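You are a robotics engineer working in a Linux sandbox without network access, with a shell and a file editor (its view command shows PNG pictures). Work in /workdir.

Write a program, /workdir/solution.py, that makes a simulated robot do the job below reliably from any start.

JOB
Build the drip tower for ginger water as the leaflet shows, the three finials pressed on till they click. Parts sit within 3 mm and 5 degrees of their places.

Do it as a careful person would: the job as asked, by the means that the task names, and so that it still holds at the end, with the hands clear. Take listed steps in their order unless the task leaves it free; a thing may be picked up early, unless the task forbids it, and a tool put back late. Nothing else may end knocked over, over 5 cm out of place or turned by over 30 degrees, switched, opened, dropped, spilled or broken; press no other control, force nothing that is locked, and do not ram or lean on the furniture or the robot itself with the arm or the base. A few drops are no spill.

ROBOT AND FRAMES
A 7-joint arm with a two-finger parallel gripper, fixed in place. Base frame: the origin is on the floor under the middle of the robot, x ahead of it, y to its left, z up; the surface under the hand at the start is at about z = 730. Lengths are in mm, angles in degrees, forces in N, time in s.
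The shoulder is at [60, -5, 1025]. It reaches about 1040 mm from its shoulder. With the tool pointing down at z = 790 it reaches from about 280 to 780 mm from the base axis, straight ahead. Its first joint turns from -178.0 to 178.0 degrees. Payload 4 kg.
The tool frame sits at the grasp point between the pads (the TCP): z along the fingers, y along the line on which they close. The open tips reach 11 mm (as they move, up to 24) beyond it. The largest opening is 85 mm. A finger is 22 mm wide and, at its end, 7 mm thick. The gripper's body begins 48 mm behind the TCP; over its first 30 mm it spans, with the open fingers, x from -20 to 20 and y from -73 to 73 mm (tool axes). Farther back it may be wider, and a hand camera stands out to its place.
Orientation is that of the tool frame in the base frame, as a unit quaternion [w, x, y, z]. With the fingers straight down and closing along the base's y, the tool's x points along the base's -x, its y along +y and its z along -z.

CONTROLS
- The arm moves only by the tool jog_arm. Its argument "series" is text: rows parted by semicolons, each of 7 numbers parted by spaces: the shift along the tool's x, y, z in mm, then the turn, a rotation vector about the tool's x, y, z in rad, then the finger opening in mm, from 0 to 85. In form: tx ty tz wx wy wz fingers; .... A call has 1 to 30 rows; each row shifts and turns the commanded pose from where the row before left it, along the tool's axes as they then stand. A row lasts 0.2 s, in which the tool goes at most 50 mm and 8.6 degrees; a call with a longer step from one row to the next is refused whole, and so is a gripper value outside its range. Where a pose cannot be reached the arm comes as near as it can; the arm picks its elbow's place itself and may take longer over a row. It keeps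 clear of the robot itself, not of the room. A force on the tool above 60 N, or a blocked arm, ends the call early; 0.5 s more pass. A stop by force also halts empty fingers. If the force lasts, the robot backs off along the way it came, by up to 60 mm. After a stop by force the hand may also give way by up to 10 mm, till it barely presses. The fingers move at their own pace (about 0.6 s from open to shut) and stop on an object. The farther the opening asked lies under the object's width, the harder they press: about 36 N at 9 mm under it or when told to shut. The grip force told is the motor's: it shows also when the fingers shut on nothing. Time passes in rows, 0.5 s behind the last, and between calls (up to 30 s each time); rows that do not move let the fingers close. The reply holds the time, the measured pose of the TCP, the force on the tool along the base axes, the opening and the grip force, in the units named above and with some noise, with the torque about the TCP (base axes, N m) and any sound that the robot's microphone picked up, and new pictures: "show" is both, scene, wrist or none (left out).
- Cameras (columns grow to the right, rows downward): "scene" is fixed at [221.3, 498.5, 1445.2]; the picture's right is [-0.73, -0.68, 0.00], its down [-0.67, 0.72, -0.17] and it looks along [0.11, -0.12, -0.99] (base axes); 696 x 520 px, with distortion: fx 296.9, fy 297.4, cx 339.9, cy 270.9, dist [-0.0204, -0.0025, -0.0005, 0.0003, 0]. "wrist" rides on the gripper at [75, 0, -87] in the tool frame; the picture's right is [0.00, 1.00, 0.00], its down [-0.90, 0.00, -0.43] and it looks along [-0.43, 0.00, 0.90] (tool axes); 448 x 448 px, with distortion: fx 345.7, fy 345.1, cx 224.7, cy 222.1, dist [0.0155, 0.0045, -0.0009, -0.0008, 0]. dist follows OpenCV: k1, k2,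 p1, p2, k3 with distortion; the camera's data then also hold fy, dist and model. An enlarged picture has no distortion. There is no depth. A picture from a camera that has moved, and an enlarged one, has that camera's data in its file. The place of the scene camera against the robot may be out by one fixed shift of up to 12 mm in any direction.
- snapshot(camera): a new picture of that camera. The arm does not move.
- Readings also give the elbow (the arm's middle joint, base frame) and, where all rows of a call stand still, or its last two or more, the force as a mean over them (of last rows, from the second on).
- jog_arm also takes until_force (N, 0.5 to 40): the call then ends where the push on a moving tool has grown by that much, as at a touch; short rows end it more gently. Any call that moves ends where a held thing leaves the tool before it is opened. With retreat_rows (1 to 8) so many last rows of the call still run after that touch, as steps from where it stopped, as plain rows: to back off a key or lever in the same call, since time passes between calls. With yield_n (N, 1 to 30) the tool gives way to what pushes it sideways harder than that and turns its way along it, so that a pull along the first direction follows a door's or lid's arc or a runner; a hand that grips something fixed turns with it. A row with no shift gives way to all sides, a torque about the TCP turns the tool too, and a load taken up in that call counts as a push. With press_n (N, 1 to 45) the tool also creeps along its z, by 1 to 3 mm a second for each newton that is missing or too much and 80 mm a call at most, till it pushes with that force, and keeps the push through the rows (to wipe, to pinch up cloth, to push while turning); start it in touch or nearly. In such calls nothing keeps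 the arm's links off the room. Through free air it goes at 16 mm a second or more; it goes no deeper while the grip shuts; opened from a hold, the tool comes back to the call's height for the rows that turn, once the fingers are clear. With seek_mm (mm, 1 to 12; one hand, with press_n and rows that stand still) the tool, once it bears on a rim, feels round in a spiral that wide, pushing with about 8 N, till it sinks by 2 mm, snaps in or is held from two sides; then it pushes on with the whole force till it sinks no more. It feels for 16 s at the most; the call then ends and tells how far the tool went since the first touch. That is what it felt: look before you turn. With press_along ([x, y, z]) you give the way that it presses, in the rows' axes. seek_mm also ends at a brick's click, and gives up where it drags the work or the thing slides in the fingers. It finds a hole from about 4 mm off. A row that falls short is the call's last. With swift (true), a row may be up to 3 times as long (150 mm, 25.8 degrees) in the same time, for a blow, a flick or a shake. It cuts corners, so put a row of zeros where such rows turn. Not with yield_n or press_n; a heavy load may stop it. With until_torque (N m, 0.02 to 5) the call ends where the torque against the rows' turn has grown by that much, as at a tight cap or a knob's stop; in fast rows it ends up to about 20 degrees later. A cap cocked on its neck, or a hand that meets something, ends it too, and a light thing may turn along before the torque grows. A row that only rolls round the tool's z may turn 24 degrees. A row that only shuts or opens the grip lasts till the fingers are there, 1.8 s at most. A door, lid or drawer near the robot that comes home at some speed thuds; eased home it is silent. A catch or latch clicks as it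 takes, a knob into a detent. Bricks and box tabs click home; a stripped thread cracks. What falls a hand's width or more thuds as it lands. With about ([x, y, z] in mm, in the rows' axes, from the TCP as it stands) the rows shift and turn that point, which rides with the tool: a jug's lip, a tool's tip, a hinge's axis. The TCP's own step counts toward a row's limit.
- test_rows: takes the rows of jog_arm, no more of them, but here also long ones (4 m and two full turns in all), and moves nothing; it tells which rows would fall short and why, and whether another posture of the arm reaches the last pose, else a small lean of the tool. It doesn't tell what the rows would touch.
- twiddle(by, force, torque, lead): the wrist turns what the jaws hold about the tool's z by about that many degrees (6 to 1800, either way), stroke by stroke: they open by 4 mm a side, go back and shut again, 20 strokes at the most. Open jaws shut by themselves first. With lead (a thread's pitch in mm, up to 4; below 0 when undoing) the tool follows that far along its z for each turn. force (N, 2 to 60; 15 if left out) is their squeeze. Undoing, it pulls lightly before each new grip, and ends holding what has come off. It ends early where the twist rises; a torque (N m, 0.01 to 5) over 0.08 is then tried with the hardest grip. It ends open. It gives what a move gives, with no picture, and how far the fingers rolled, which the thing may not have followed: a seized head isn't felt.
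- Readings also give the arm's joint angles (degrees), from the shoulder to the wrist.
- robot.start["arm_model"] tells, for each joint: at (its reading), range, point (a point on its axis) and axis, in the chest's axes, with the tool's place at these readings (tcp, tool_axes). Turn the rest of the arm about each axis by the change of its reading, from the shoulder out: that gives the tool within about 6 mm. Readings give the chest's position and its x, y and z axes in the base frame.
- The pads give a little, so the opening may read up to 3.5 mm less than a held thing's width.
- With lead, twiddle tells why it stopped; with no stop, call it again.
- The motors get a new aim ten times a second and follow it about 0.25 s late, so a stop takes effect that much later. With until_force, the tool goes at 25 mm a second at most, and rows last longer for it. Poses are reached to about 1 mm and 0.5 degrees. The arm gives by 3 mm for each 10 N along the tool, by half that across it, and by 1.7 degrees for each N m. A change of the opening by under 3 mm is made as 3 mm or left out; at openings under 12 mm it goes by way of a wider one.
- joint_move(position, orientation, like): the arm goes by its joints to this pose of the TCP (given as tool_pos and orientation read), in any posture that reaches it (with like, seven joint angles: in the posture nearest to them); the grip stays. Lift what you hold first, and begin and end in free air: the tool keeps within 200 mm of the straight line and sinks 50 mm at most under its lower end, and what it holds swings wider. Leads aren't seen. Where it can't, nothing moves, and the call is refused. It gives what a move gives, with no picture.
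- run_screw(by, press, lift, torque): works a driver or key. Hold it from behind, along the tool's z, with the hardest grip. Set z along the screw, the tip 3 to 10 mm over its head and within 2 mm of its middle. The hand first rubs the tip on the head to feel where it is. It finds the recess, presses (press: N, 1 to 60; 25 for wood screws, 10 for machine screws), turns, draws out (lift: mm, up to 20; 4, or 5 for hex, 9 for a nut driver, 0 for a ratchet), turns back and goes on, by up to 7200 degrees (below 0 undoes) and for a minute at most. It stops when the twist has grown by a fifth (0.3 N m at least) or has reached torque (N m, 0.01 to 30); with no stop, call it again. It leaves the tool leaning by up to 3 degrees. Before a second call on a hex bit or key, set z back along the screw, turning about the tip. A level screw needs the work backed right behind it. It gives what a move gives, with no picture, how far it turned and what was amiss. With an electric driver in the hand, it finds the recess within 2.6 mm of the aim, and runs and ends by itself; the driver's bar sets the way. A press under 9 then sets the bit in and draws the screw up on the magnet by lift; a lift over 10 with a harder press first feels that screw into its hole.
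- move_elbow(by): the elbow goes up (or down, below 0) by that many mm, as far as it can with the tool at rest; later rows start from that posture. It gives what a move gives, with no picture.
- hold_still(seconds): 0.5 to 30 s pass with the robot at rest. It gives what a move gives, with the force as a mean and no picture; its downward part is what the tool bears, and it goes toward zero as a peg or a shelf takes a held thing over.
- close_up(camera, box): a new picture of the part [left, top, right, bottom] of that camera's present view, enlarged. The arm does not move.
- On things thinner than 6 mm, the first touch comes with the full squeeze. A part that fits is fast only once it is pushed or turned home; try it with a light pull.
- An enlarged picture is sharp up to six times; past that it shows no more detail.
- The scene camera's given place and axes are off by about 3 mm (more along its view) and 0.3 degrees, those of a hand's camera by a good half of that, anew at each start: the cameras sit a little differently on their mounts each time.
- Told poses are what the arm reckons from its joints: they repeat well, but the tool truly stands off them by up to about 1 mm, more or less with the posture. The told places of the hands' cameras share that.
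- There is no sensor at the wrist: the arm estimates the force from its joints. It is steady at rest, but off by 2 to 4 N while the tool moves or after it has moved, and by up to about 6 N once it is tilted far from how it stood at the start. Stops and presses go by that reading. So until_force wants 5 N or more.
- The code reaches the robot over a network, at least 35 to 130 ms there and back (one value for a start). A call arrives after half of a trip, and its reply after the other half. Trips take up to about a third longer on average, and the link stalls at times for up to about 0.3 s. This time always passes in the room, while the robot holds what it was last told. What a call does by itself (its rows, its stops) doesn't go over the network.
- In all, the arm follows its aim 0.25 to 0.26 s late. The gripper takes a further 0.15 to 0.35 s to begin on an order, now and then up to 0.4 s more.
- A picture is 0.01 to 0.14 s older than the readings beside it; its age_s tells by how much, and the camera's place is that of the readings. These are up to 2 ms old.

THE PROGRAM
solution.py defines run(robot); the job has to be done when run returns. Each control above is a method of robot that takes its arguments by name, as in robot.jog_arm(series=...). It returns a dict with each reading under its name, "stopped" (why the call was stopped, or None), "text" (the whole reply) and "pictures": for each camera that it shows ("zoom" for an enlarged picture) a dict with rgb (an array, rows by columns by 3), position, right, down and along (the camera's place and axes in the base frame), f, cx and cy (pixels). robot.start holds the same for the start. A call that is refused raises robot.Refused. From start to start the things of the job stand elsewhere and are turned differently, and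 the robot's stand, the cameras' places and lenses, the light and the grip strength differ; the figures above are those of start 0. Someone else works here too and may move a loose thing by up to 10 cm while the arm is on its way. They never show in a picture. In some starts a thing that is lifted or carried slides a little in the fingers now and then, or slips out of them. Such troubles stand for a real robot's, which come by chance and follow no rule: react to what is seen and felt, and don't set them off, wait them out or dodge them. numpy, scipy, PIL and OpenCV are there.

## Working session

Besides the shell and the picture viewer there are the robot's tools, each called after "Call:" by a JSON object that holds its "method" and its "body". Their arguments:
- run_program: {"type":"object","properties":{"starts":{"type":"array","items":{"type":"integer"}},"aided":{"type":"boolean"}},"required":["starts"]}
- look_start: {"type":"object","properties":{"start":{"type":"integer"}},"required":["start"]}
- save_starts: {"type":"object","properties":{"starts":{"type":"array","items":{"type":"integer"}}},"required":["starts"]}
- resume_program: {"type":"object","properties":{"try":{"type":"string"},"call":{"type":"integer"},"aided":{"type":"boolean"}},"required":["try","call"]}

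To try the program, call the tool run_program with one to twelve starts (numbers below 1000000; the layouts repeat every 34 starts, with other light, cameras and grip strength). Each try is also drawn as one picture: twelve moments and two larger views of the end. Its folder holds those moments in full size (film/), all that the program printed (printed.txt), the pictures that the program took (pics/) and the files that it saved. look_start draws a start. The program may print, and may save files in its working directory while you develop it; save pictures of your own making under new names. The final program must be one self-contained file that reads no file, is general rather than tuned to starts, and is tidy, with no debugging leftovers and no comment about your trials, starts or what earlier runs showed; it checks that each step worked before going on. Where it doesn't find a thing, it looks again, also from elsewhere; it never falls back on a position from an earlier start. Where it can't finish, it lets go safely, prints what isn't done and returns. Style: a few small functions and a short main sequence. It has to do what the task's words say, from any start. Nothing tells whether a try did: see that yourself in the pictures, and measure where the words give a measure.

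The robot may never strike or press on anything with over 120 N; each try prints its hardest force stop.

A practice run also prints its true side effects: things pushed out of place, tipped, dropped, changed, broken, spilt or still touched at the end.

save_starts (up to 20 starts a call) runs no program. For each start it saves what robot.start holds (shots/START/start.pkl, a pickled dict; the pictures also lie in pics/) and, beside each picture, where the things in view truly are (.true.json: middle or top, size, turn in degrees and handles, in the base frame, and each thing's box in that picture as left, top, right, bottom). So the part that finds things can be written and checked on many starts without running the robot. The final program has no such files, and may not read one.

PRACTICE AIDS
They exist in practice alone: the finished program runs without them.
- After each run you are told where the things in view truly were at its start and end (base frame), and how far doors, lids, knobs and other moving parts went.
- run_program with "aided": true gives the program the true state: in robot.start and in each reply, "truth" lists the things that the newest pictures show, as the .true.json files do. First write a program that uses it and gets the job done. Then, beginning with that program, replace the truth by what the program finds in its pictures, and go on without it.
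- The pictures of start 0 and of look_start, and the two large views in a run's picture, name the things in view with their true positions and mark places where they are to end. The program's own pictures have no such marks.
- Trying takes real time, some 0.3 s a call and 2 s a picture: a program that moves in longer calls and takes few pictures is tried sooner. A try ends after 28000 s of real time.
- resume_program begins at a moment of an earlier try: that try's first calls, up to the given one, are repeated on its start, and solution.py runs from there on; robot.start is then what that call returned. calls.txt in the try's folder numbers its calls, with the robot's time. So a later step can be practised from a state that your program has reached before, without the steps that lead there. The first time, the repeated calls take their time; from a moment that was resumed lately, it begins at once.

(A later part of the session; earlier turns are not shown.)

```bash
cd /workdir && sed -n 1,420p solution.py
```

```text
"""Builds the drip tower: finds the parts with the hand camera and sets them together in the leaflet's order.

Lengths are in mm. A pose is a 4 x 4 matrix; a part's z runs up its axis from its lowest point.
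"""
from collections import Counter
from copy import copy
from functools import lru_cache
from itertools import accumulate, islice, product

import cv2
import numpy as np
from scipy.ndimage import distance_transform_edt, maximum_filter
from scipy.optimize import least_squares
from scipy.spatial import ConvexHull
from scipy.spatial.transform import Rotation

TABLE = 730.0
UP = np.array([0.0, 0.0, 1.0])


class Trouble(RuntimeError):
    """A step that did not work."""


# ---------------------------------------------------------------- poses

def pose(at=(0, 0, 0), turn=np.eye(3)):
    result = np.eye(4)
    result[:3, :3], result[:3, 3] = turn, at
    return result


def spin(axes, *degrees):
    return pose(turn=Rotation.from_euler(axes, degrees[0] if len(axes) == 1 else degrees, degrees=True).as_matrix())


def carry(by, points):
    return np.asarray(points, float) @ by[:3, :3].T + by[:3, 3]


def inverse(of):
    return pose(-of[:3, :3].T @ of[:3, 3], of[:3, :3].T)


def shifted(of, by):
    return pose(of[:3, 3] + by, of[:3, :3])


def twist(six):
    return pose(six[:3], Rotation.from_rotvec(six[3:]).as_matrix())


def unit(vectors):
    return vectors / (np.linalg.norm(vectors, axis=-1, keepdims=True) + 1e-9)


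def apart(point, other):
    return np.linalg.norm((point - other)[:2])


def bearing(vector):
    return np.degrees(np.arctan2(vector[1], vector[0]))


def slant(of):
    return np.degrees(np.arccos(np.clip(of[2, 2], -1, 1)))


def on_its_side(of):
    return 15 < slant(of) < 165


def circle(radius, height, spacing=1.5):
    """Points on a level circle, and its outward directions there."""
    angles = np.linspace(0, 2 * np.pi, max(16, int(2 * np.pi * radius / spacing)), endpoint=False)
    out = np.c_[np.cos(angles), np.sin(angles), 0 * angles]
    return out * radius + height * UP, out


# ---------------------------------------------------------------- shapes

class Round:
    """A turned part. Its profile of (radius, height) runs from the foot outwards, up and back to the axis.

    rim is the circle that shows best from above; grips are heights for the finger tips, the best first;
    lies are the slants of its axis at which it rests on its side.
    """
    CELL, MARGIN = 0.25, 30

    def __init__(self, name, colour, profile, rim, grips=(), lies=(90,)):
        self.name, self.colour, self.rim, self.grips, self.lies = name, colour, rim, grips, lies
        self.profile = np.array(profile, float)
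        self.radius, self.height = self.profile.max(0)
        self.middle = UP * self.height / 2
        self.reach = np.hypot(self.radius, self.height / 2)
        self.normals = unit(np.diff(self.profile, axis=0)[:, ::-1] * [1, -1])
        size = (np.array([self.height + 2 * self.MARGIN, self.radius + self.MARGIN]) / self.CELL).astype(int)
        corners = np.round((self.profile + [0, self.MARGIN]) / self.CELL).astype(np.int32)
        solid = cv2.fillPoly(np.zeros(size, np.uint8), [corners], 1)
        self.field = (distance_transform_edt(1 - solid) - distance_transform_edt(solid)) * self.CELL

    def distance(self, points):
        cells = np.stack([points[..., 2] + self.MARGIN, np.hypot(points[..., 0], points[..., 1])], -1) / self.CELL
        kept = np.clip(cells, 0, np.array(self.field.shape) - 1)
        index = (kept + 0.49).astype(int)
        return self.field[index[..., 0], index[..., 1]] + np.linalg.norm(cells - kept, axis=-1) * self.CELL

    def edges(self, eye):
        """Points and directions of the creases and outlines that face the eye."""
        points, directions = [], []
        for (radius, height), before, after in zip(self.profile[1:-1], self.normals[:-1], self.normals[1:]):
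            ring, out = circle(radius, height)
            sight = eye - ring
            first, second = (((n[0] * out + n[1] * UP) * sight).sum(1) > 0 for n in (before, after))
            shown = (first != second) | ((before @ after < 0.87) & (first | (self.colour == "glass")))
            points.append(ring[shown])
            directions.append(np.cross(UP, out[shown]))
        for start, end, (across, upward) in zip(self.profile[:-1], self.profile[1:], self.normals):
            cosine = (across * start[0] - upward * (eye[2] - start[1])) / (across * np.hypot(*eye[:2]) + 1e-9)
            length = np.linalg.norm(end - start)
            if across > 0.1 and abs(cosine) < 0.97 and length > 1.5:
                line = start + np.outer((np.arange(int(length / 1.5)) + 0.5) / int(length / 1.5), end - start)
                for angle in np.arctan2(eye[1], eye[0]) + np.arccos(cosine) * np.array([1, -1]):
                    plane = np.array([[np.cos(angle), np.sin(angle), 0], UP])
                    points.append(line @ plane)
                    directions.append(np.tile((end - start) @ plane / length, (len(line), 1)))
        return np.vstack(points), np.vstack(directions)

    def skin(self, eye):
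        """Points that face the eye and show the part's colour."""
        points = [np.zeros((0, 3))]
        for start, end, (across, upward) in zip(self.profile[:-1], self.profile[1:], self.normals):
            count = int(np.linalg.norm(end - start) / 4) + 1
            for radius, height in start + np.outer((np.arange(count) + 0.5) / count, end - start):
                if radius > min(self.radius * 0.85, self.radius - 7 * (self.radius < 23)) and across > -0.1:
                    ring, out = circle(radius, height, 6)
                    points.append(ring[((across * out + upward * UP) * unit(eye - ring)).sum(1) > 0.4])
        return np.vstack(points)

    def hull(self):
        """Points all over the outside."""
        heights = np.linspace(0, self.height, int(self.height / 10) + 2)
        return np.vstack([circle(self.width_at(height) / 2, height, 12)[0] for height in heights])

    def width_at(self, height):
        row = self.field[int((max(height, 0) + self.MARGIN) / self.CELL)]
        return 2 * self.CELL * np.flatnonzero(row <= 0.3).max()

    def resting(self, angle):
        """The pose in which it touches the table with its axis at this slant and its middle over the origin."""
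        turn = spin("y", angle)
        lowest = (self.profile @ [-abs(turn[2, 0]), turn[2, 2]]).min()
        return shifted(turn, (TABLE - lowest) * UP - carry(turn, self.middle) * [1, 1, 0])


class Plate:
    """A flat part with round corners; holes are (x, y, radius, chamfer), the large one first."""

    def __init__(self, name, colour, size, holes=(), corner=12):
        self.name, self.colour, self.holes = name, colour, holes
        self.size, self.height = np.array(size, float), size[2]
        self.middle = UP * self.height / 2
        self.reach = self.radius = np.linalg.norm(self.size) / 2 - 4
        ring, out = circle(corner, self.height)
        points, outs = [ring + np.sign(out) * (self.size / 2 - corner)], [out]
        for out in np.array([[1, 0, 0], [0, 1, 0], [-1, 0, 0], [0, -1, 0]]):
            along = np.cross(UP, out)
            half = abs(along) @ self.size / 2 - corner - 1
            points.append(out * self.size / 2 + np.outer(np.arange(-half, half, 2.5), along) + self.height * UP)
            outs.append(np.tile(out, (len(points[-1]), 1)))
        self.outline, self.out = np.vstack(points), np.vstack(outs)

    def distance(self, points):
        beyond = abs(points - self.middle) - self.size / 2
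        result = np.linalg.norm(np.maximum(beyond, 0), axis=-1) + np.minimum(beyond.max(-1), 0)
        for x, y, radius, _ in self.holes[:1]:
            inside = np.maximum(radius - np.hypot(points[..., 0] - x, points[..., 1] - y), 0)
            result = np.where(inside > 0, np.hypot(inside, np.maximum(result, 0)), result)
        return result

    def edges(self, eye):
        facing = (self.out * unit(eye - self.outline)).sum(1) > 0.1
        points, outs = [self.outline, self.outline[facing] - self.height * UP], [self.out, self.out[facing]]
        for x, y, radius, chamfer in self.holes:
            for ring, out in (circle(radius, self.height - chamfer, 1), circle(radius + chamfer, self.height, 2)):
                points.append(ring + [x, y, 0])
                outs.append(out)
        return np.vstack(points), np.cross(UP, np.vstack(outs))

    def skin(self, eye):
        grid = np.stack(np.meshgrid(*(np.linspace(4 - half, half - 4, 9) for half in self.size[:2] / 2), self.height), -1)
        points = grid.reshape(-1, 3)
        for x, y, radius, _ in self.holes:
            points = points[np.hypot(points[:, 0] - x, points[:, 1] - y) > radius + 4]
        return points

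    def hull(self):
        return np.vstack([self.outline[::5], self.outline[::5] - self.height * UP])


def basket(name, colour, top):
    profile = [(0, 0), (21.9, 0), (22.9, 1), (22.9, 6), (27.05, 6), (27.05, top - 0.6), (26.5, top), (24.7, top),
               (23.5, top - 1.2), (23.5, top - 8), (0, top - 8)]
    return Round(name, colour, profile, rim=(27, top), grips=(top - 16, top - 12))


AXIS = np.array([0.0, -15.0, 0.0])
POST_PLACES = [AXIS + carry(spin("z", angle), [60, 0, 0]) for angle in (90, 210, 330)]
POST_HOLES = [(x, y, 5.45, 1.1) for x, y, _ in POST_PLACES]

BASE = Plate("base", "neutral", (156, 140, 22), [(0, -15, 29.8, 1.2)] + POST_HOLES)
DECK = Plate("deck", "wood", (132, 118, 12), [(0, -15, 18, 1.2)] + POST_HOLES)
RACK = Plate("rack", "neutral", (215, 137, 34), corner=5)
LEAFLET = Plate("leaflet", "neutral", (440, 310, 6))
BUMP = Plate("bump", "neutral", (10, 10, 40), corner=2)  # stands for something unseen that a finger tip has met
CARAFE = Round("carafe", "glass", rim=(26.6, 62), grips=(28, 36), profile=[
    (0, 0), (28.9, 0), (29.1, 45), (27, 63), (25, 63), (27, 45), (27, 4.6), (0, 4.6)])
PALE_POST = Round("pale post", "pale wood", rim=(9, 99), grips=(70, 82, 55), profile=[
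    (0, 0), (4, 0), (5, 1), (5, 14), (9, 14), (9, 99), (5, 99), (5, 122), (4, 123), (0, 123)])
DARK_POST = Round("dark post", "dark wood", rim=(9, 122), grips=(93, 105, 78), profile=[
    (0, 0), (9, 0), (9, 122), (5, 122), (5, 143), (4, 144), (0, 144)])
FUNNEL = Round("funnel", "neutral", rim=(27, 56), grips=(35, 42), lies=(51, 90), profile=[
    (0, 0), (4, 0), (17.4, 18), (17.4, 28), (27.05, 28), (27.05, 55.4), (26.5, 56), (24.7, 56), (23.5, 54.8), (23.5, 32),
    (0, 32)])
FILTER = Round("filter disc", "neutral", rim=(22.5, 2.5), grips=(10, -3), lies=(140,), profile=[
    (0, 0), (22.5, 0), (22.5, 2.5), (6.4, 2.5), (6.4, 16), (5.4, 17), (0, 17)])
GINGER = basket("ginger basket", "magenta", 34)
CUMIN = basket("cumin basket", "green", 26)
LEMON = basket("lemon peel basket", "gold", 26)
FINIAL = Round("finial", "gold", rim=(10.6, 16), grips=(4, 7), lies=(90, 131), profile=[
    (0, 12), (5.3, 12), (5.3, 1.1), (6.4, 0), (9.8, 0), (10.6, 0.8), (10.6, 16.2), (4, 21), (0, 22)])
VALVE = Round("valve", "gold", rim=(20.8, 48), grips=(32, 37), lies=(51, 70, 90), profile=[
    (0, 0), (2.5, 0), (17.4, 18.5), (17.4, 28), (20.9, 28), (20.9, 47.4), (20.3, 48), (11.9, 48), (10.6, 46.7), (10.6, 34),
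    (0, 34)])
TANK = Round("tank", "glass", rim=(28.9, 74), grips=(44, 54), lies=(42, 90), profile=[
    (0, 0), (9.7, 0), (9.7, 12), (23, 12), (28.9, 18), (28.9, 74), (25.8, 74), (25.8, 18), (0, 18)])
LID = Round("lid", "wood", rim=(29.3, 14), grips=(17, 20, 7.5), lies=(90, 146), profile=[
    (0, 0), (24, 0), (25, 1), (25, 6), (29.3, 6), (29.3, 14), (8, 14), (10.9, 25), (8.2, 28), (0, 28)])
RING = Round("ring", "neutral", rim=(29, 18), profile=[
    (0, 0), (29, 0), (29, 18), (11.5, 18), (10.3, 16.8), (10.3, 1), (0, 1)])

# The leaflet's steps: the part, the place of its foot in the base's frame, and how far it slides into or onto its seat.
STEPS = [(CARAFE, AXIS + 18 * UP, 4),
         *[(PALE_POST, place + 8 * UP, 14) for place in POST_PLACES],
         (DECK, 107 * UP, 24),
         (FUNNEL, AXIS + 91 * UP, 28),
         (FILTER, AXIS + 123 * UP, 24),
         (GINGER, AXIS + 141 * UP, 6),
         (CUMIN, AXIS + 169 * UP, 6),
         (LEMON, AXIS + 189 * UP, 6),
         *[(DARK_POST, place + 119 * UP, 12) for place in POST_PLACES],
         (DECK, 241 * UP, 22),
         *[(FINIAL, place + 253 * UP, 10) for place in POST_PLACES],
         (VALVE, AXIS + 225 * UP, 28),
         (TANK, AXIS + 261 * UP, 12),
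         (LID, AXIS + 327 * UP, 6)]
DROPS = {FILTER: 14}  # how high over its seat a part is let go where the fingers have no room to follow it in
PARTS = [shape for shape, _, _ in STEPS]
STOCK = Counter([BASE, RACK, RING] + PARTS)
POSTS = (PALE_POST, DARK_POST)
FLOORS = (BASE, DECK, RACK)  # what a part can come to rest on
RACK_PLACES = [(side * x, y, 0) for side in (1, -1) for x in (-83.5, -33.5, 16.5) for y in (-31, 31)]
NESTS = {  # how high over the table a part stands in a holder
    (RACK, PALE_POST): 20, (RACK, DARK_POST): 12, (RACK, FUNNEL): 6, (RACK, VALVE): 6, (RING, TANK): 1}


class Thing:
    """A shape at a pose."""

    def __init__(self, shape, at):
        self.shape, self.pose = shape, at

    @property
    def middle(self):
        return carry(self.pose, self.shape.middle)

    def hull(self):
        return carry(self.pose, self.shape.hull())

    def moved(self, by):
        return Thing(self.shape, by @ self.pose)

    def distance(self, points):
        return self.shape.distance(carry(inverse(self.pose), points))

    def covers(self, point, margin):
        """Whether the point lies in the thing's bulk, or over or under it."""
        plumb = point * [1, 1, 0] + np.outer(TABLE + np.arange(0, 280, 2), UP)
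        if isinstance(self.shape, Round):
            return self.distance(plumb).min() < margin + 1
        local = carry(inverse(self.pose), plumb) - self.shape.middle
        return (abs(local) < self.shape.size / 2 + [margin, margin, 1]).all(1).any()


# ---------------------------------------------------------------- pictures

CAMERA = np.array([75.0, 0.0, -87.0])  # in the tool's frame
NEUTRAL = (0.18, -0.14)  # log of red / green and of blue / green of a grey thing, less the table's
HUES = {  # hue and its spread in degrees, and the least strength
    "table": (142, 40, 0.11), "gold": (-84, 19, 0.25), "magenta": (20, 40, 0.3), "green": (-140, 35, 0.3),
    "wood": (-56, 19, 0.2), "pale wood": (-62, 17, 0.2), "dark wood": (-47, 25, 0.2)}


def table_tint(pictures):
    """The log of the table's colour in this light: it is the bluest large thing in view."""
    pixels = np.log(np.vstack([cv2.blur(p["rgb"], (3, 3))[::4, ::4].reshape(-1, 3) for p in pictures]) + 10.0)
    pixels = pixels[pixels[:, 1] > np.log(70)]
    blueness = pixels[:, 2] - pixels[:, 0]
    return np.median(pixels[blueness > np.percentile(blueness, 88) - 0.15], axis=0)


def beyond_table(table, points):
    """How far the points lie outside the table, which is given by the lines of its edges."""
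    return (points[..., :2] @ table[:, :2].T + table[:, 2]).max(-1)


def sample(image, pixels):
    flat = pixels.reshape(-1, 2).astype(np.float32)
    padded = np.pad(flat, ((0, 512 - len(flat) % 512), (0, 0))).reshape(-1, 512, 2)
    values = cv2.remap(image, padded, None, cv2.INTER_LINEAR)
    return values.reshape(-1, *image.shape[2:])[:len(flat)].reshape(*pixels.shape[:-1], *image.shape[2:])


class View:
    """A picture freed of distortion, with its camera's pose and the pixels that the fingers leave free."""

    def __init__(self, picture, tool, opening, tint, offset, correction):
        fx, fy = picture["f"], picture.get("fy", picture["f"])
        self.lens = np.array([[fx, 0, picture["cx"]], [0, fy, picture["cy"]], [0, 0, 1]])
        rgb = picture["rgb"].astype(np.float32)
        if "dist" in picture:
            size = rgb.shape[1::-1]
            maps = cv2.initUndistortRectifyMap(self.lens, np.array(picture["dist"]), None, self.lens, size, cv2.CV_32F)
            rgb = np.maximum(cv2.remap(rgb, *maps, cv2.INTER_CUBIC, borderMode=cv2.BORDER_REPLICATE), 0)
        self.rgb, self.tint, self.cache = rgb, tint, {}
        axes = Rotation.from_matrix(np.c_[picture["right"], picture["down"], picture["along"]]).as_matrix()
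        self.told = pose(picture["position"] - offset, axes)
        self.camera = self.told if correction is None else self.told @ correction
        self.free = np.pad(np.ones(np.array(rgb.shape[:2]) - 8, np.float32), 4)
        for corners, wide in finger_blocks(opening):
            self.blank(carry(tool, prism(corners, wide, 20)))

    @property
    def eye(self):
        return self.camera[:3, 3]

    def project(self, points):
        seen = carry(inverse(self.camera), points) @ self.lens.T
        return seen[..., :2] / np.maximum(seen[..., 2:], 5)

    def pixel_size(self, point):
        return max(carry(inverse(self.camera), point)[2], 20) / self.lens[0, 0]

    def without(self, things, table):
        """The picture with these things blanked out, and with them all that lies beyond the table's edges."""
        rows, columns = np.indices(self.free.shape)
        rays = np.dstack([columns, rows, np.ones_like(rows)]) @ (self.camera[:3, :3] @ np.linalg.inv(self.lens)).T
        spots = self.eye + rays * (TABLE - self.eye[2]) / np.minimum(rays[..., 2:], -0.01)
        view = copy(self)
        view.free, view.cache = self.free * (beyond_table(table, spots) < 0), {}
        for thing in things:
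            view.blank(thing.hull())
        return view

    def blank(self, points):
        points = points[carry(inverse(self.camera), points)[:, 2] > 5]
        if len(points):
            corners = np.clip(self.project(points[:, None] + 1.5 * np.r_[np.eye(3), -np.eye(3)]), -5000, 5000)
            cv2.fillConvexPoly(self.free, cv2.convexHull(corners.reshape(-1, 2).astype(np.int32)), 0)

    def gradients(self, blur):
        """The colour's slopes along columns and rows, in units of the picture's grain."""
        if ("slope", blur) not in self.cache:
            image = np.sqrt(cv2.GaussianBlur(self.rgb, (0, 0), blur) + 25)
            slopes = [cv2.Sobel(image, cv2.CV_32F, *order) for order in ((1, 0), (0, 1))]
            grain = np.percentile(np.sqrt((slopes[0] ** 2 + slopes[1] ** 2).sum(2))[self.rgb.max(2) > 50], 35) + 0.02
            self.cache["slope", blur] = [slope / grain for slope in slopes]
        return self.cache["slope", blur]

    def edge_ways(self, blur):
        """Cosine and sine of twice each pixel's edge angle, fading where there is no edge."""
        if ("way", blur) not in self.cache:
            x, y = self.gradients(blur)
            xx, yy, xy = (x * x).sum(2), (y * y).sum(2), (x * y).sum(2)
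            self.cache["way", blur] = np.dstack([xx - yy, 2 * xy]) * (self.free / (xx + yy + 9))[..., None]
        return self.cache["way", blur]

    def colour(self, name):
        """How much each pixel is of this colour, from 0 to 1."""
        if name not in self.cache:
            red, green, blue = cv2.split(np.log(cv2.GaussianBlur(self.rgb, (0, 0), 0.7) + 10) - np.float32(self.tint))
            u, v = red - green - NEUTRAL[0], blue - green - NEUTRAL[1]
            if name == "neutral":
                match = np.clip((0.13 - np.hypot(u, v)) / 0.05, 0, 1) * (green > -1.15)
            elif name == "no table":
                match = np.clip(np.maximum(red - green, green - blue) / 0.1, 0, 1)
            elif name == "glass":
                match = np.clip((0.32 - np.hypot(u + 0.08, v - 0.05)) / 0.1, 0, 1)
            else:
                hue, (middle, spread, least) = np.degrees(np.arctan2(v, u)), HUES[name]
                off = abs((hue - middle + 180) % 360 - 180)
                match = np.clip((spread - off) / 6 + 0.5, 0, 1) * np.clip(np.hypot(u, v) / least * 2 - 1, 0, 1)
                darkness = np.clip((u - 0.15 * green + 0.01 * hue + 0.19) / 0.08, 0, 1)
                match *= {"pale wood": 1 - darkness, "dark wood": darkness}.get(name, 1)
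            self.cache[name] = (match * self.free).astype(np.float32)
        return self.cache[name]


# ---------------------------------------------------------------- fitting shapes to pictures

RAY_STEPS = np.geomspace(2, 260, 50)


def in_sight(view, points, blockers):
    shown = sample(view.free, view.project(points)) > 0.99
    ways = unit(view.eye - points)
    for thing in blockers:
        near = shown & (np.linalg.norm(np.cross(thing.middle - points, ways), axis=1) < thing.shape.reach + 5)
        if thing.shape.colour != "glass" and near.any():
            shown[near] = thing.distance(points[near, None] + ways[near, None] * RAY_STEPS[:, None]).min(1) > -0.5
```

Call:
{"method": "run_program", "body": {"starts": [907,942,977,1012,1047,1082]}}

```text
start 907: the program ran to its end; ended at 1043 s after 674 calls; force stops 0; side effects: none; picture: runs/042_start907/film.png
truly, at the start (base frame, mm): tower base middle [482.0, 234.0, 741.0], turned -45.0 degrees; pale post middle [126.0, 418.0, 811.0], turned -42.0 degrees; dark post middle [167.0, 464.0, 814.0], turned -42.0 degrees; pale post middle [163.0, 384.0, 811.0], turned -42.0 degrees; dark post middle [205.0, 431.0, 814.0], turned -42.0 degrees; pale post middle [201.0, 351.0, 811.0], turned -42.0 degrees; dark post middle [242.0, 397.0, 814.0], turned -42.0 degrees; tower deck middle [303.0, 637.0, 743.0], turned -61.0 degrees; tower deck middle [427.0, 483.0, 746.0], turned 53.0 degrees; ginger basket middle [730.0, 119.0, 747.0], turned -112.0 degrees; cumin basket middle [710.0, 11.0, 743.0], turned -179.0 degrees; lemon peel basket middle [657.0, -91.0, 743.0], turned -107.0 degrees; carafe middle [880.0, -67.0, 761.0], turned -161.0 degrees; drip funnel middle [283.0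, 199.0, 758.0], turned 175.0 degrees; filter disc middle [525.0, -68.0, 738.0], turned 15.0 degrees; drip valve middle [578.0, 77.0, 754.0], turned -23.0 degrees
truly, at the end (base frame, mm): tower base middle [482.0, 234.0, 741.0], turned -45.0 degrees; dark post middle [515.0, 266.0, 921.0], turned -102.0 degrees; pale post middle [414.0, 239.0, 799.0], turned -102.0 degrees; dark post middle [414.0, 239.0, 921.0], turned -102.0 degrees; pale post middle [487.0, 165.0, 799.0], turned -102.0 degrees; dark post middle [487.0, 166.0, 921.0], turned -87.0 degrees; tower deck middle [482.0, 234.0, 843.0], turned -46.0 degrees; tower deck middle [482.0, 234.0, 977.0], turned -45.0 degrees; ginger basket middle [471.0, 223.0, 888.0], turned -97.0 degrees; cumin basket middle [472.0, 223.0, 912.0], turned -150.0 degrees; lemon peel basket middle [471.0, 224.0, 932.0], turned -62.0 degrees; carafe middle [471.0, 223.0, 779.0], turned -101.0 degrees; drip funnel middle [471.0, 224.0, 849.0], turned 160.0 degrees; drip valve middle [471.0, 223.0, 979.0], turned -8.0 degrees; water tank middle [472.0, 224.0, 1026.0], turned -11.0 degrees; tank lid middle [472.0, 224.0, 1071.0], turned 83.0 degrees
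The drip tower is built.

start 942: the program ran to its end; ended at 1181 s after 766 calls; force stops 0; side effects: none; picture: runs/042_start942/film.png
truly, at the start (base frame, mm): tower base middle [541.0, -163.0, 741.0], turned 132.0 degrees; pale post middle [288.0, 145.0, 811.0], turned -88.0 degrees; dark post middle [350.0, 147.0, 814.0], turned -88.0 degrees; pale post middle [289.0, 95.0, 811.0], turned -88.0 degrees; dark post middle [351.0, 97.0, 814.0], turned -88.0 degrees; pale post middle [291.0, 45.0, 811.0], turned -88.0 degrees; dark post middle [353.0, 47.0, 814.0], turned -88.0 degrees; tower deck middle [535.0, 298.0, 742.0], turned 161.0 degrees; tower deck middle [580.0, 78.0, 748.0], turned 23.0 degrees; ginger basket middle [594.0, -577.0, 747.0], turned -144.0 degrees; cumin basket middle [338.0, -555.0, 743.0], turned -81.0 degrees; lemon peel basket middle [720.0, -394.0, 743.0], turned 72.0 degrees; carafe middle [369.0, -280.0, 761.0], turned -86.0 degrees; drip funnel middle [292.0, -285.0, 758.0], turned 82.0 degrees; filter disc middle [494.0, -571.0, 738.0], turned 57.0 degrees; drip valve middle [359.0, -160.0, 754.0], turned 166.0 degrees
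truly, at the end (base frame, mm): tower base middle [541.0, -163.0, 741.0], turned 132.0 degrees; pale post middle [507.0, -193.0, 799.0], turned -152.0 degrees; dark post middle [508.0, -193.0, 921.0], turned -152.0 degrees; pale post middle [540.0, -94.0, 799.0], turned -121.0 degrees; dark post middle [609.0, -172.0, 921.0], turned -152.0 degrees; dark post middle [541.0, -95.0, 921.0], turned -122.0 degrees; tower deck middle [540.0, -163.0, 843.0], turned 132.0 degrees; tower deck middle [541.0, -163.0, 977.0], turned 131.0 degrees; ginger basket middle [553.0, -154.0, 888.0], turned -118.0 degrees; cumin basket middle [552.0, -153.0, 912.0], turned -39.0 degrees; lemon peel basket middle [552.0, -153.0, 932.0], turned 84.0 degrees; carafe middle [553.0, -154.0, 779.0], turned -59.0 degrees; drip funnel middle [552.0, -153.0, 849.0], turned 108.0 degrees; drip valve middle [552.0, -153.0, 979.0], turned 178.0 degrees; water tank middle [551.0, -153.0, 1026.0], turned -67.0 degrees; tank lid middle [551.0, -154.0, 1071.0], turned -53.0 degrees
Trouble: the finial is not where it was.
The drip tower is built.

start 977: the program ran to its end; ended at 1420 s after 811 calls; force stops 0; side effects: none; picture: runs/042_start977/film.png
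truly, at the start (base frame, mm): tower base middle [495.0, -185.0, 741.0], turned -90.0 degrees; pale post middle [313.0, 173.0, 811.0], turned -88.0 degrees; dark post middle [375.0, 175.0, 814.0], turned -88.0 degrees; pale post middle [314.0, 123.0, 811.0], turned -88.0 degrees; dark post middle [376.0, 125.0, 814.0], turned -88.0 degrees; pale post middle [316.0, 73.0, 811.0], turned -88.0 degrees; dark post middle [378.0, 75.0, 814.0], turned -88.0 degrees; tower deck middle [570.0, 212.0, 748.0], turned -136.0 degrees; tower deck middle [545.0, 24.0, 748.0], turned -98.0 degrees; ginger basket middle [484.0, -612.0, 747.0], turned 178.0 degrees; cumin basket middle [507.0, -525.0, 743.0], turned -79.0 degrees; lemon peel basket middle [345.0, -600.0, 743.0], turned 40.0 degrees; carafe middle [334.0, -286.0, 761.0], turned 53.0 degrees; drip funnel middle [326.0, -189.0, 758.0], turned -149.0 degrees; filter disc middle [335.0, -396.0, 738.0], turned 91.0 degrees; drip valve middle [608.0, -100.0, 754.0], turned -14.0 degrees
truly, at the end (base frame, mm): tower base middle [495.0, -185.0, 741.0], turned -90.0 degrees; pale post middle [540.0, -186.0, 800.0], turned -150.0 degrees; dark post middle [375.0, 175.0, 814.0], turned -88.0 degrees; pale post middle [451.0, -133.0, 799.0], turned -149.0 degrees; dark post middle [376.0, 125.0, 814.0], turned -88.0 degrees; dark post middle [378.0, 75.0, 814.0], turned -88.0 degrees; tower deck middle [570.0, 212.0, 748.0], turned -136.0 degrees; tower deck middle [495.0, -185.0, 843.0], turned -90.0 degrees; ginger basket middle [484.0, -612.0, 747.0], turned 178.0 degrees; cumin basket middle [507.0, -525.0, 743.0], turned -79.0 degrees; lemon peel basket middle [345.0, -600.0, 743.0], turned 40.0 degrees; carafe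 middle [481.0, -186.0, 779.0], turned 68.0 degrees; drip funnel middle [439.0, -192.0, 877.0], turned -147.0 degrees; filter disc middle [335.0, -396.0, 738.0], turned 91.0 degrees; drip valve middle [608.0, -100.0, 754.0], turned -14.0 degrees; water tank middle [316.0, -96.0, 766.0], turned 78.0 degrees
Trouble: the funnel slipped out of the fingers.
Trouble: no funnel is to be seen.
Trouble: no funnel is to be seen.
Trouble: no funnel is to be seen.
Trouble: no funnel is to be seen.
Trouble: no funnel is to be seen.
Trouble: no funnel is to be seen.
Trouble: no funnel is to be seen.
Not done: still to be set are: funnel, filter disc, ginger basket, cumin basket, lemon peel basket, dark post, dark post, dark post, deck, finial, finial, finial, valve, tank, lid; only 0 of the finials clicked.

start 1012: the program ran to its end; ended at 1126 s after 725 calls; force stops 0; side effects: none; picture: runs/042_start1012/film.png
truly, at the start (base frame, mm): tower base middle [456.0, 253.0, 741.0], turned -134.0 degrees; pale post middle [164.0, 369.0, 811.0], turned -47.0 degrees; dark post middle [209.0, 412.0, 814.0], turned -47.0 degrees; pale post middle [198.0, 333.0, 811.0], turned -47.0 degrees; dark post middle [243.0, 376.0, 814.0], turned -47.0 degrees; pale post middle [233.0, 297.0, 811.0], turned -47.0 degrees; dark post middle [278.0, 339.0, 814.0], turned -47.0 degrees; tower deck middle [77.0, 494.0, 736.0], turned 33.0 degrees; tower deck middle [337.0, 618.0, 748.0], turned -45.0 degrees; ginger basket middle [549.0, 24.0, 747.0], turned -50.0 degrees; cumin basket middle [450.0, 14.0, 743.0], turned -140.0 degrees; lemon peel basket middle [674.0, -42.0, 743.0], turned -10.0 degrees; carafe middle [644.0, -145.0, 761.0], turned 53.0 degrees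; drip funnel middle [394.0, 107.0, 758.0], turned -35.0 degrees; filter disc middle [803.0, -130.0, 738.0], turned -70.0 degrees; drip valve middle [184.0, 257.0, 749.0], turned 72.0 degrees
truly, at the end (base frame, mm): tower base middle [456.0, 253.0, 741.0], turned -134.0 degrees; pale post middle [489.0, 222.0, 799.0], turned -105.0 degrees; dark post middle [490.0, 222.0, 921.0], turned -105.0 degrees; pale post middle [388.0, 246.0, 799.0], turned -75.0 degrees; dark post middle [389.0, 246.0, 921.0], turned -75.0 degrees; tower deck middle [457.0, 253.0, 843.0], turned -133.0 degrees; tower deck middle [457.0, 253.0, 977.0], turned -134.0 degrees; ginger basket middle [446.0, 263.0, 888.0], turned -18.0 degrees; cumin basket middle [447.0, 263.0, 912.0], turned -106.0 degrees; lemon peel basket middle [446.0, 263.0, 932.0], turned 22.0 degrees; carafe middle [446.0, 263.0, 779.0], turned 99.0 degrees; drip funnel middle [446.0, 263.0, 849.0], turned -19.0 degrees; drip valve middle [446.0, 263.0, 979.0], turned -126.0 degrees; water tank middle [447.0, 263.0, 1026.0], turned 77.0 degrees; tank lid middle [447.0, 263.0, 1071.0], turned 52.0 degrees; finial middle [490.0, 222.0, 994.0], turned -55.0 degrees
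The drip tower is built.

start 1047: the program ran to its end; ended at 1122 s after 735 calls; force stops 0; side effects: none; picture: runs/042_start1047/film.png
truly, at the start (base frame, mm): tower base middle [483.0, -277.0, 741.0], turned -88.0 degrees; pale post middle [343.0, 37.0, 811.0], turned -89.0 degrees; dark post middle [405.0, 38.0, 814.0], turned -89.0 degrees; pale post middle [344.0, -13.0, 811.0], turned -89.0 degrees; dark post middle [406.0, -12.0, 814.0], turned -89.0 degrees; pale post middle [345.0, -63.0, 811.0], turned -89.0 degrees; dark post middle [407.0, -62.0, 814.0], turned -89.0 degrees; tower deck middle [579.0, 97.0, 748.0], turned -174.0 degrees; tower deck middle [568.0, -88.0, 748.0], turned -92.0 degrees; ginger basket middle [410.0, -549.0, 747.0], turned -32.0 degrees; cumin basket middle [368.0, -753.0, 743.0], turned 147.0 degrees; lemon peel basket middle [522.0, -662.0, 743.0], turned -132.0 degrees; carafe middle [308.0, -430.0, 761.0], turned -72.0 degrees; drip funnel middle [320.0, -317.0, 758.0], turned 170.0 degrees; filter disc middle [318.0, -555.0, 738.0], turned 13.0 degrees; drip valve middle [234.0, -245.0, 754.0], turned 59.0 degrees
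truly, at the end (base frame, mm): tower base middle [483.0, -277.0, 741.0], turned -88.0 degrees; pale post middle [436.0, -227.0, 799.0], turned -162.0 degrees; dark post middle [436.0, -228.0, 921.0], turned -162.0 degrees; pale post middle [440.0, -331.0, 799.0], turned -132.0 degrees; dark post middle [441.0, -332.0, 921.0], turned -132.0 degrees; dark post middle [529.0, -276.0, 921.0], turned -72.0 degrees; tower deck middle [484.0, -278.0, 977.0], turned -88.0 degrees; tower deck middle [483.0, -278.0, 843.0], turned -88.0 degrees; ginger basket middle [468.0, -278.0, 888.0], turned 0.0 degrees; cumin basket middle [468.0, -278.0, 912.0], turned 44.0 degrees; lemon peel basket middle [468.0, -278.0, 932.0], turned -116.0 degrees; carafe middle [469.0, -279.0, 779.0], turned -40.0 degrees; drip funnel middle [468.0, -277.0, 849.0], turned -174.0 degrees; drip valve middle [469.0, -278.0, 979.0], turned 91.0 degrees; water tank middle [469.0, -278.0, 1027.0], turned 33.0 degrees; tank lid middle [469.0, -278.0, 1071.0], turned -164.0 degrees
Trouble: the cumin basket is not where it was.
The drip tower is built.

start 1082: the program ran to its end; ended at 1284 s after 839 calls; force stops 0; side effects: none; picture: runs/042_start1082/film.png
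truly, at the start (base frame, mm): tower base middle [566.0, 204.0, 741.0], turned -125.0 degrees; pale post middle [171.0, 373.0, 811.0], turned -39.0 degrees; dark post middle [210.0, 421.0, 814.0], turned -39.0 degrees; pale post middle [210.0, 342.0, 811.0], turned -39.0 degrees; dark post middle [249.0, 390.0, 814.0], turned -39.0 degrees; pale post middle [249.0, 310.0, 811.0], turned -39.0 degrees; dark post middle [288.0, 358.0, 814.0], turned -39.0 degrees; tower deck middle [274.0, 620.0, 736.0], turned -139.0 degrees; tower deck middle [450.0, 428.0, 746.0], turned 55.0 degrees; ginger basket middle [526.0, -57.0, 747.0], turned 127.0 degrees; cumin basket middle [883.0, -124.0, 743.0], turned -63.0 degrees; lemon peel basket middle [740.0, 9.0, 743.0], turned -140.0 degrees; carafe middle [633.0, -5.0, 761.0], turned 51.0 degrees; drip funnel middle [412.0, 65.0, 758.0], turned 7.0 degrees; filter disc middle [784.0, -178.0, 738.0], turned 10.0 degrees; drip valve middle [187.0, 267.0, 754.0], turned 171.0 degrees
truly, at the end (base frame, mm): tower base middle [566.0, 204.0, 741.0], turned -125.0 degrees; pale post middle [604.0, 179.0, 799.0], turned -104.0 degrees; dark post middle [604.0, 179.0, 921.0], turned -106.0 degrees; pale post middle [500.0, 187.0, 799.0], turned -74.0 degrees; dark post middle [501.0, 188.0, 921.0], turned -74.0 degrees; tower deck middle [567.0, 205.0, 843.0], turned -125.0 degrees; tower deck middle [567.0, 205.0, 977.0], turned -125.0 degrees; ginger basket middle [554.0, 213.0, 888.0], turned -132.0 degrees; cumin basket middle [554.0, 214.0, 912.0], turned -22.0 degrees; lemon peel basket middle [554.0, 214.0, 932.0], turned -115.0 degrees; carafe middle [555.0, 213.0, 779.0], turned 77.0 degrees; drip funnel middle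 [554.0, 213.0, 849.0], turned 18.0 degrees; drip valve middle [554.0, 213.0, 979.0], turned 136.0 degrees; water tank middle [555.0, 213.0, 1026.0], turned 122.0 degrees; tank lid middle [556.0, 213.0, 1071.0], turned -147.0 degrees; finial middle [604.0, 179.0, 994.0], turned 122.0 degrees
Trouble: the ginger basket slipped out of the fingers.
Trouble: the deck slipped out of the fingers.
The drip tower is built.
```

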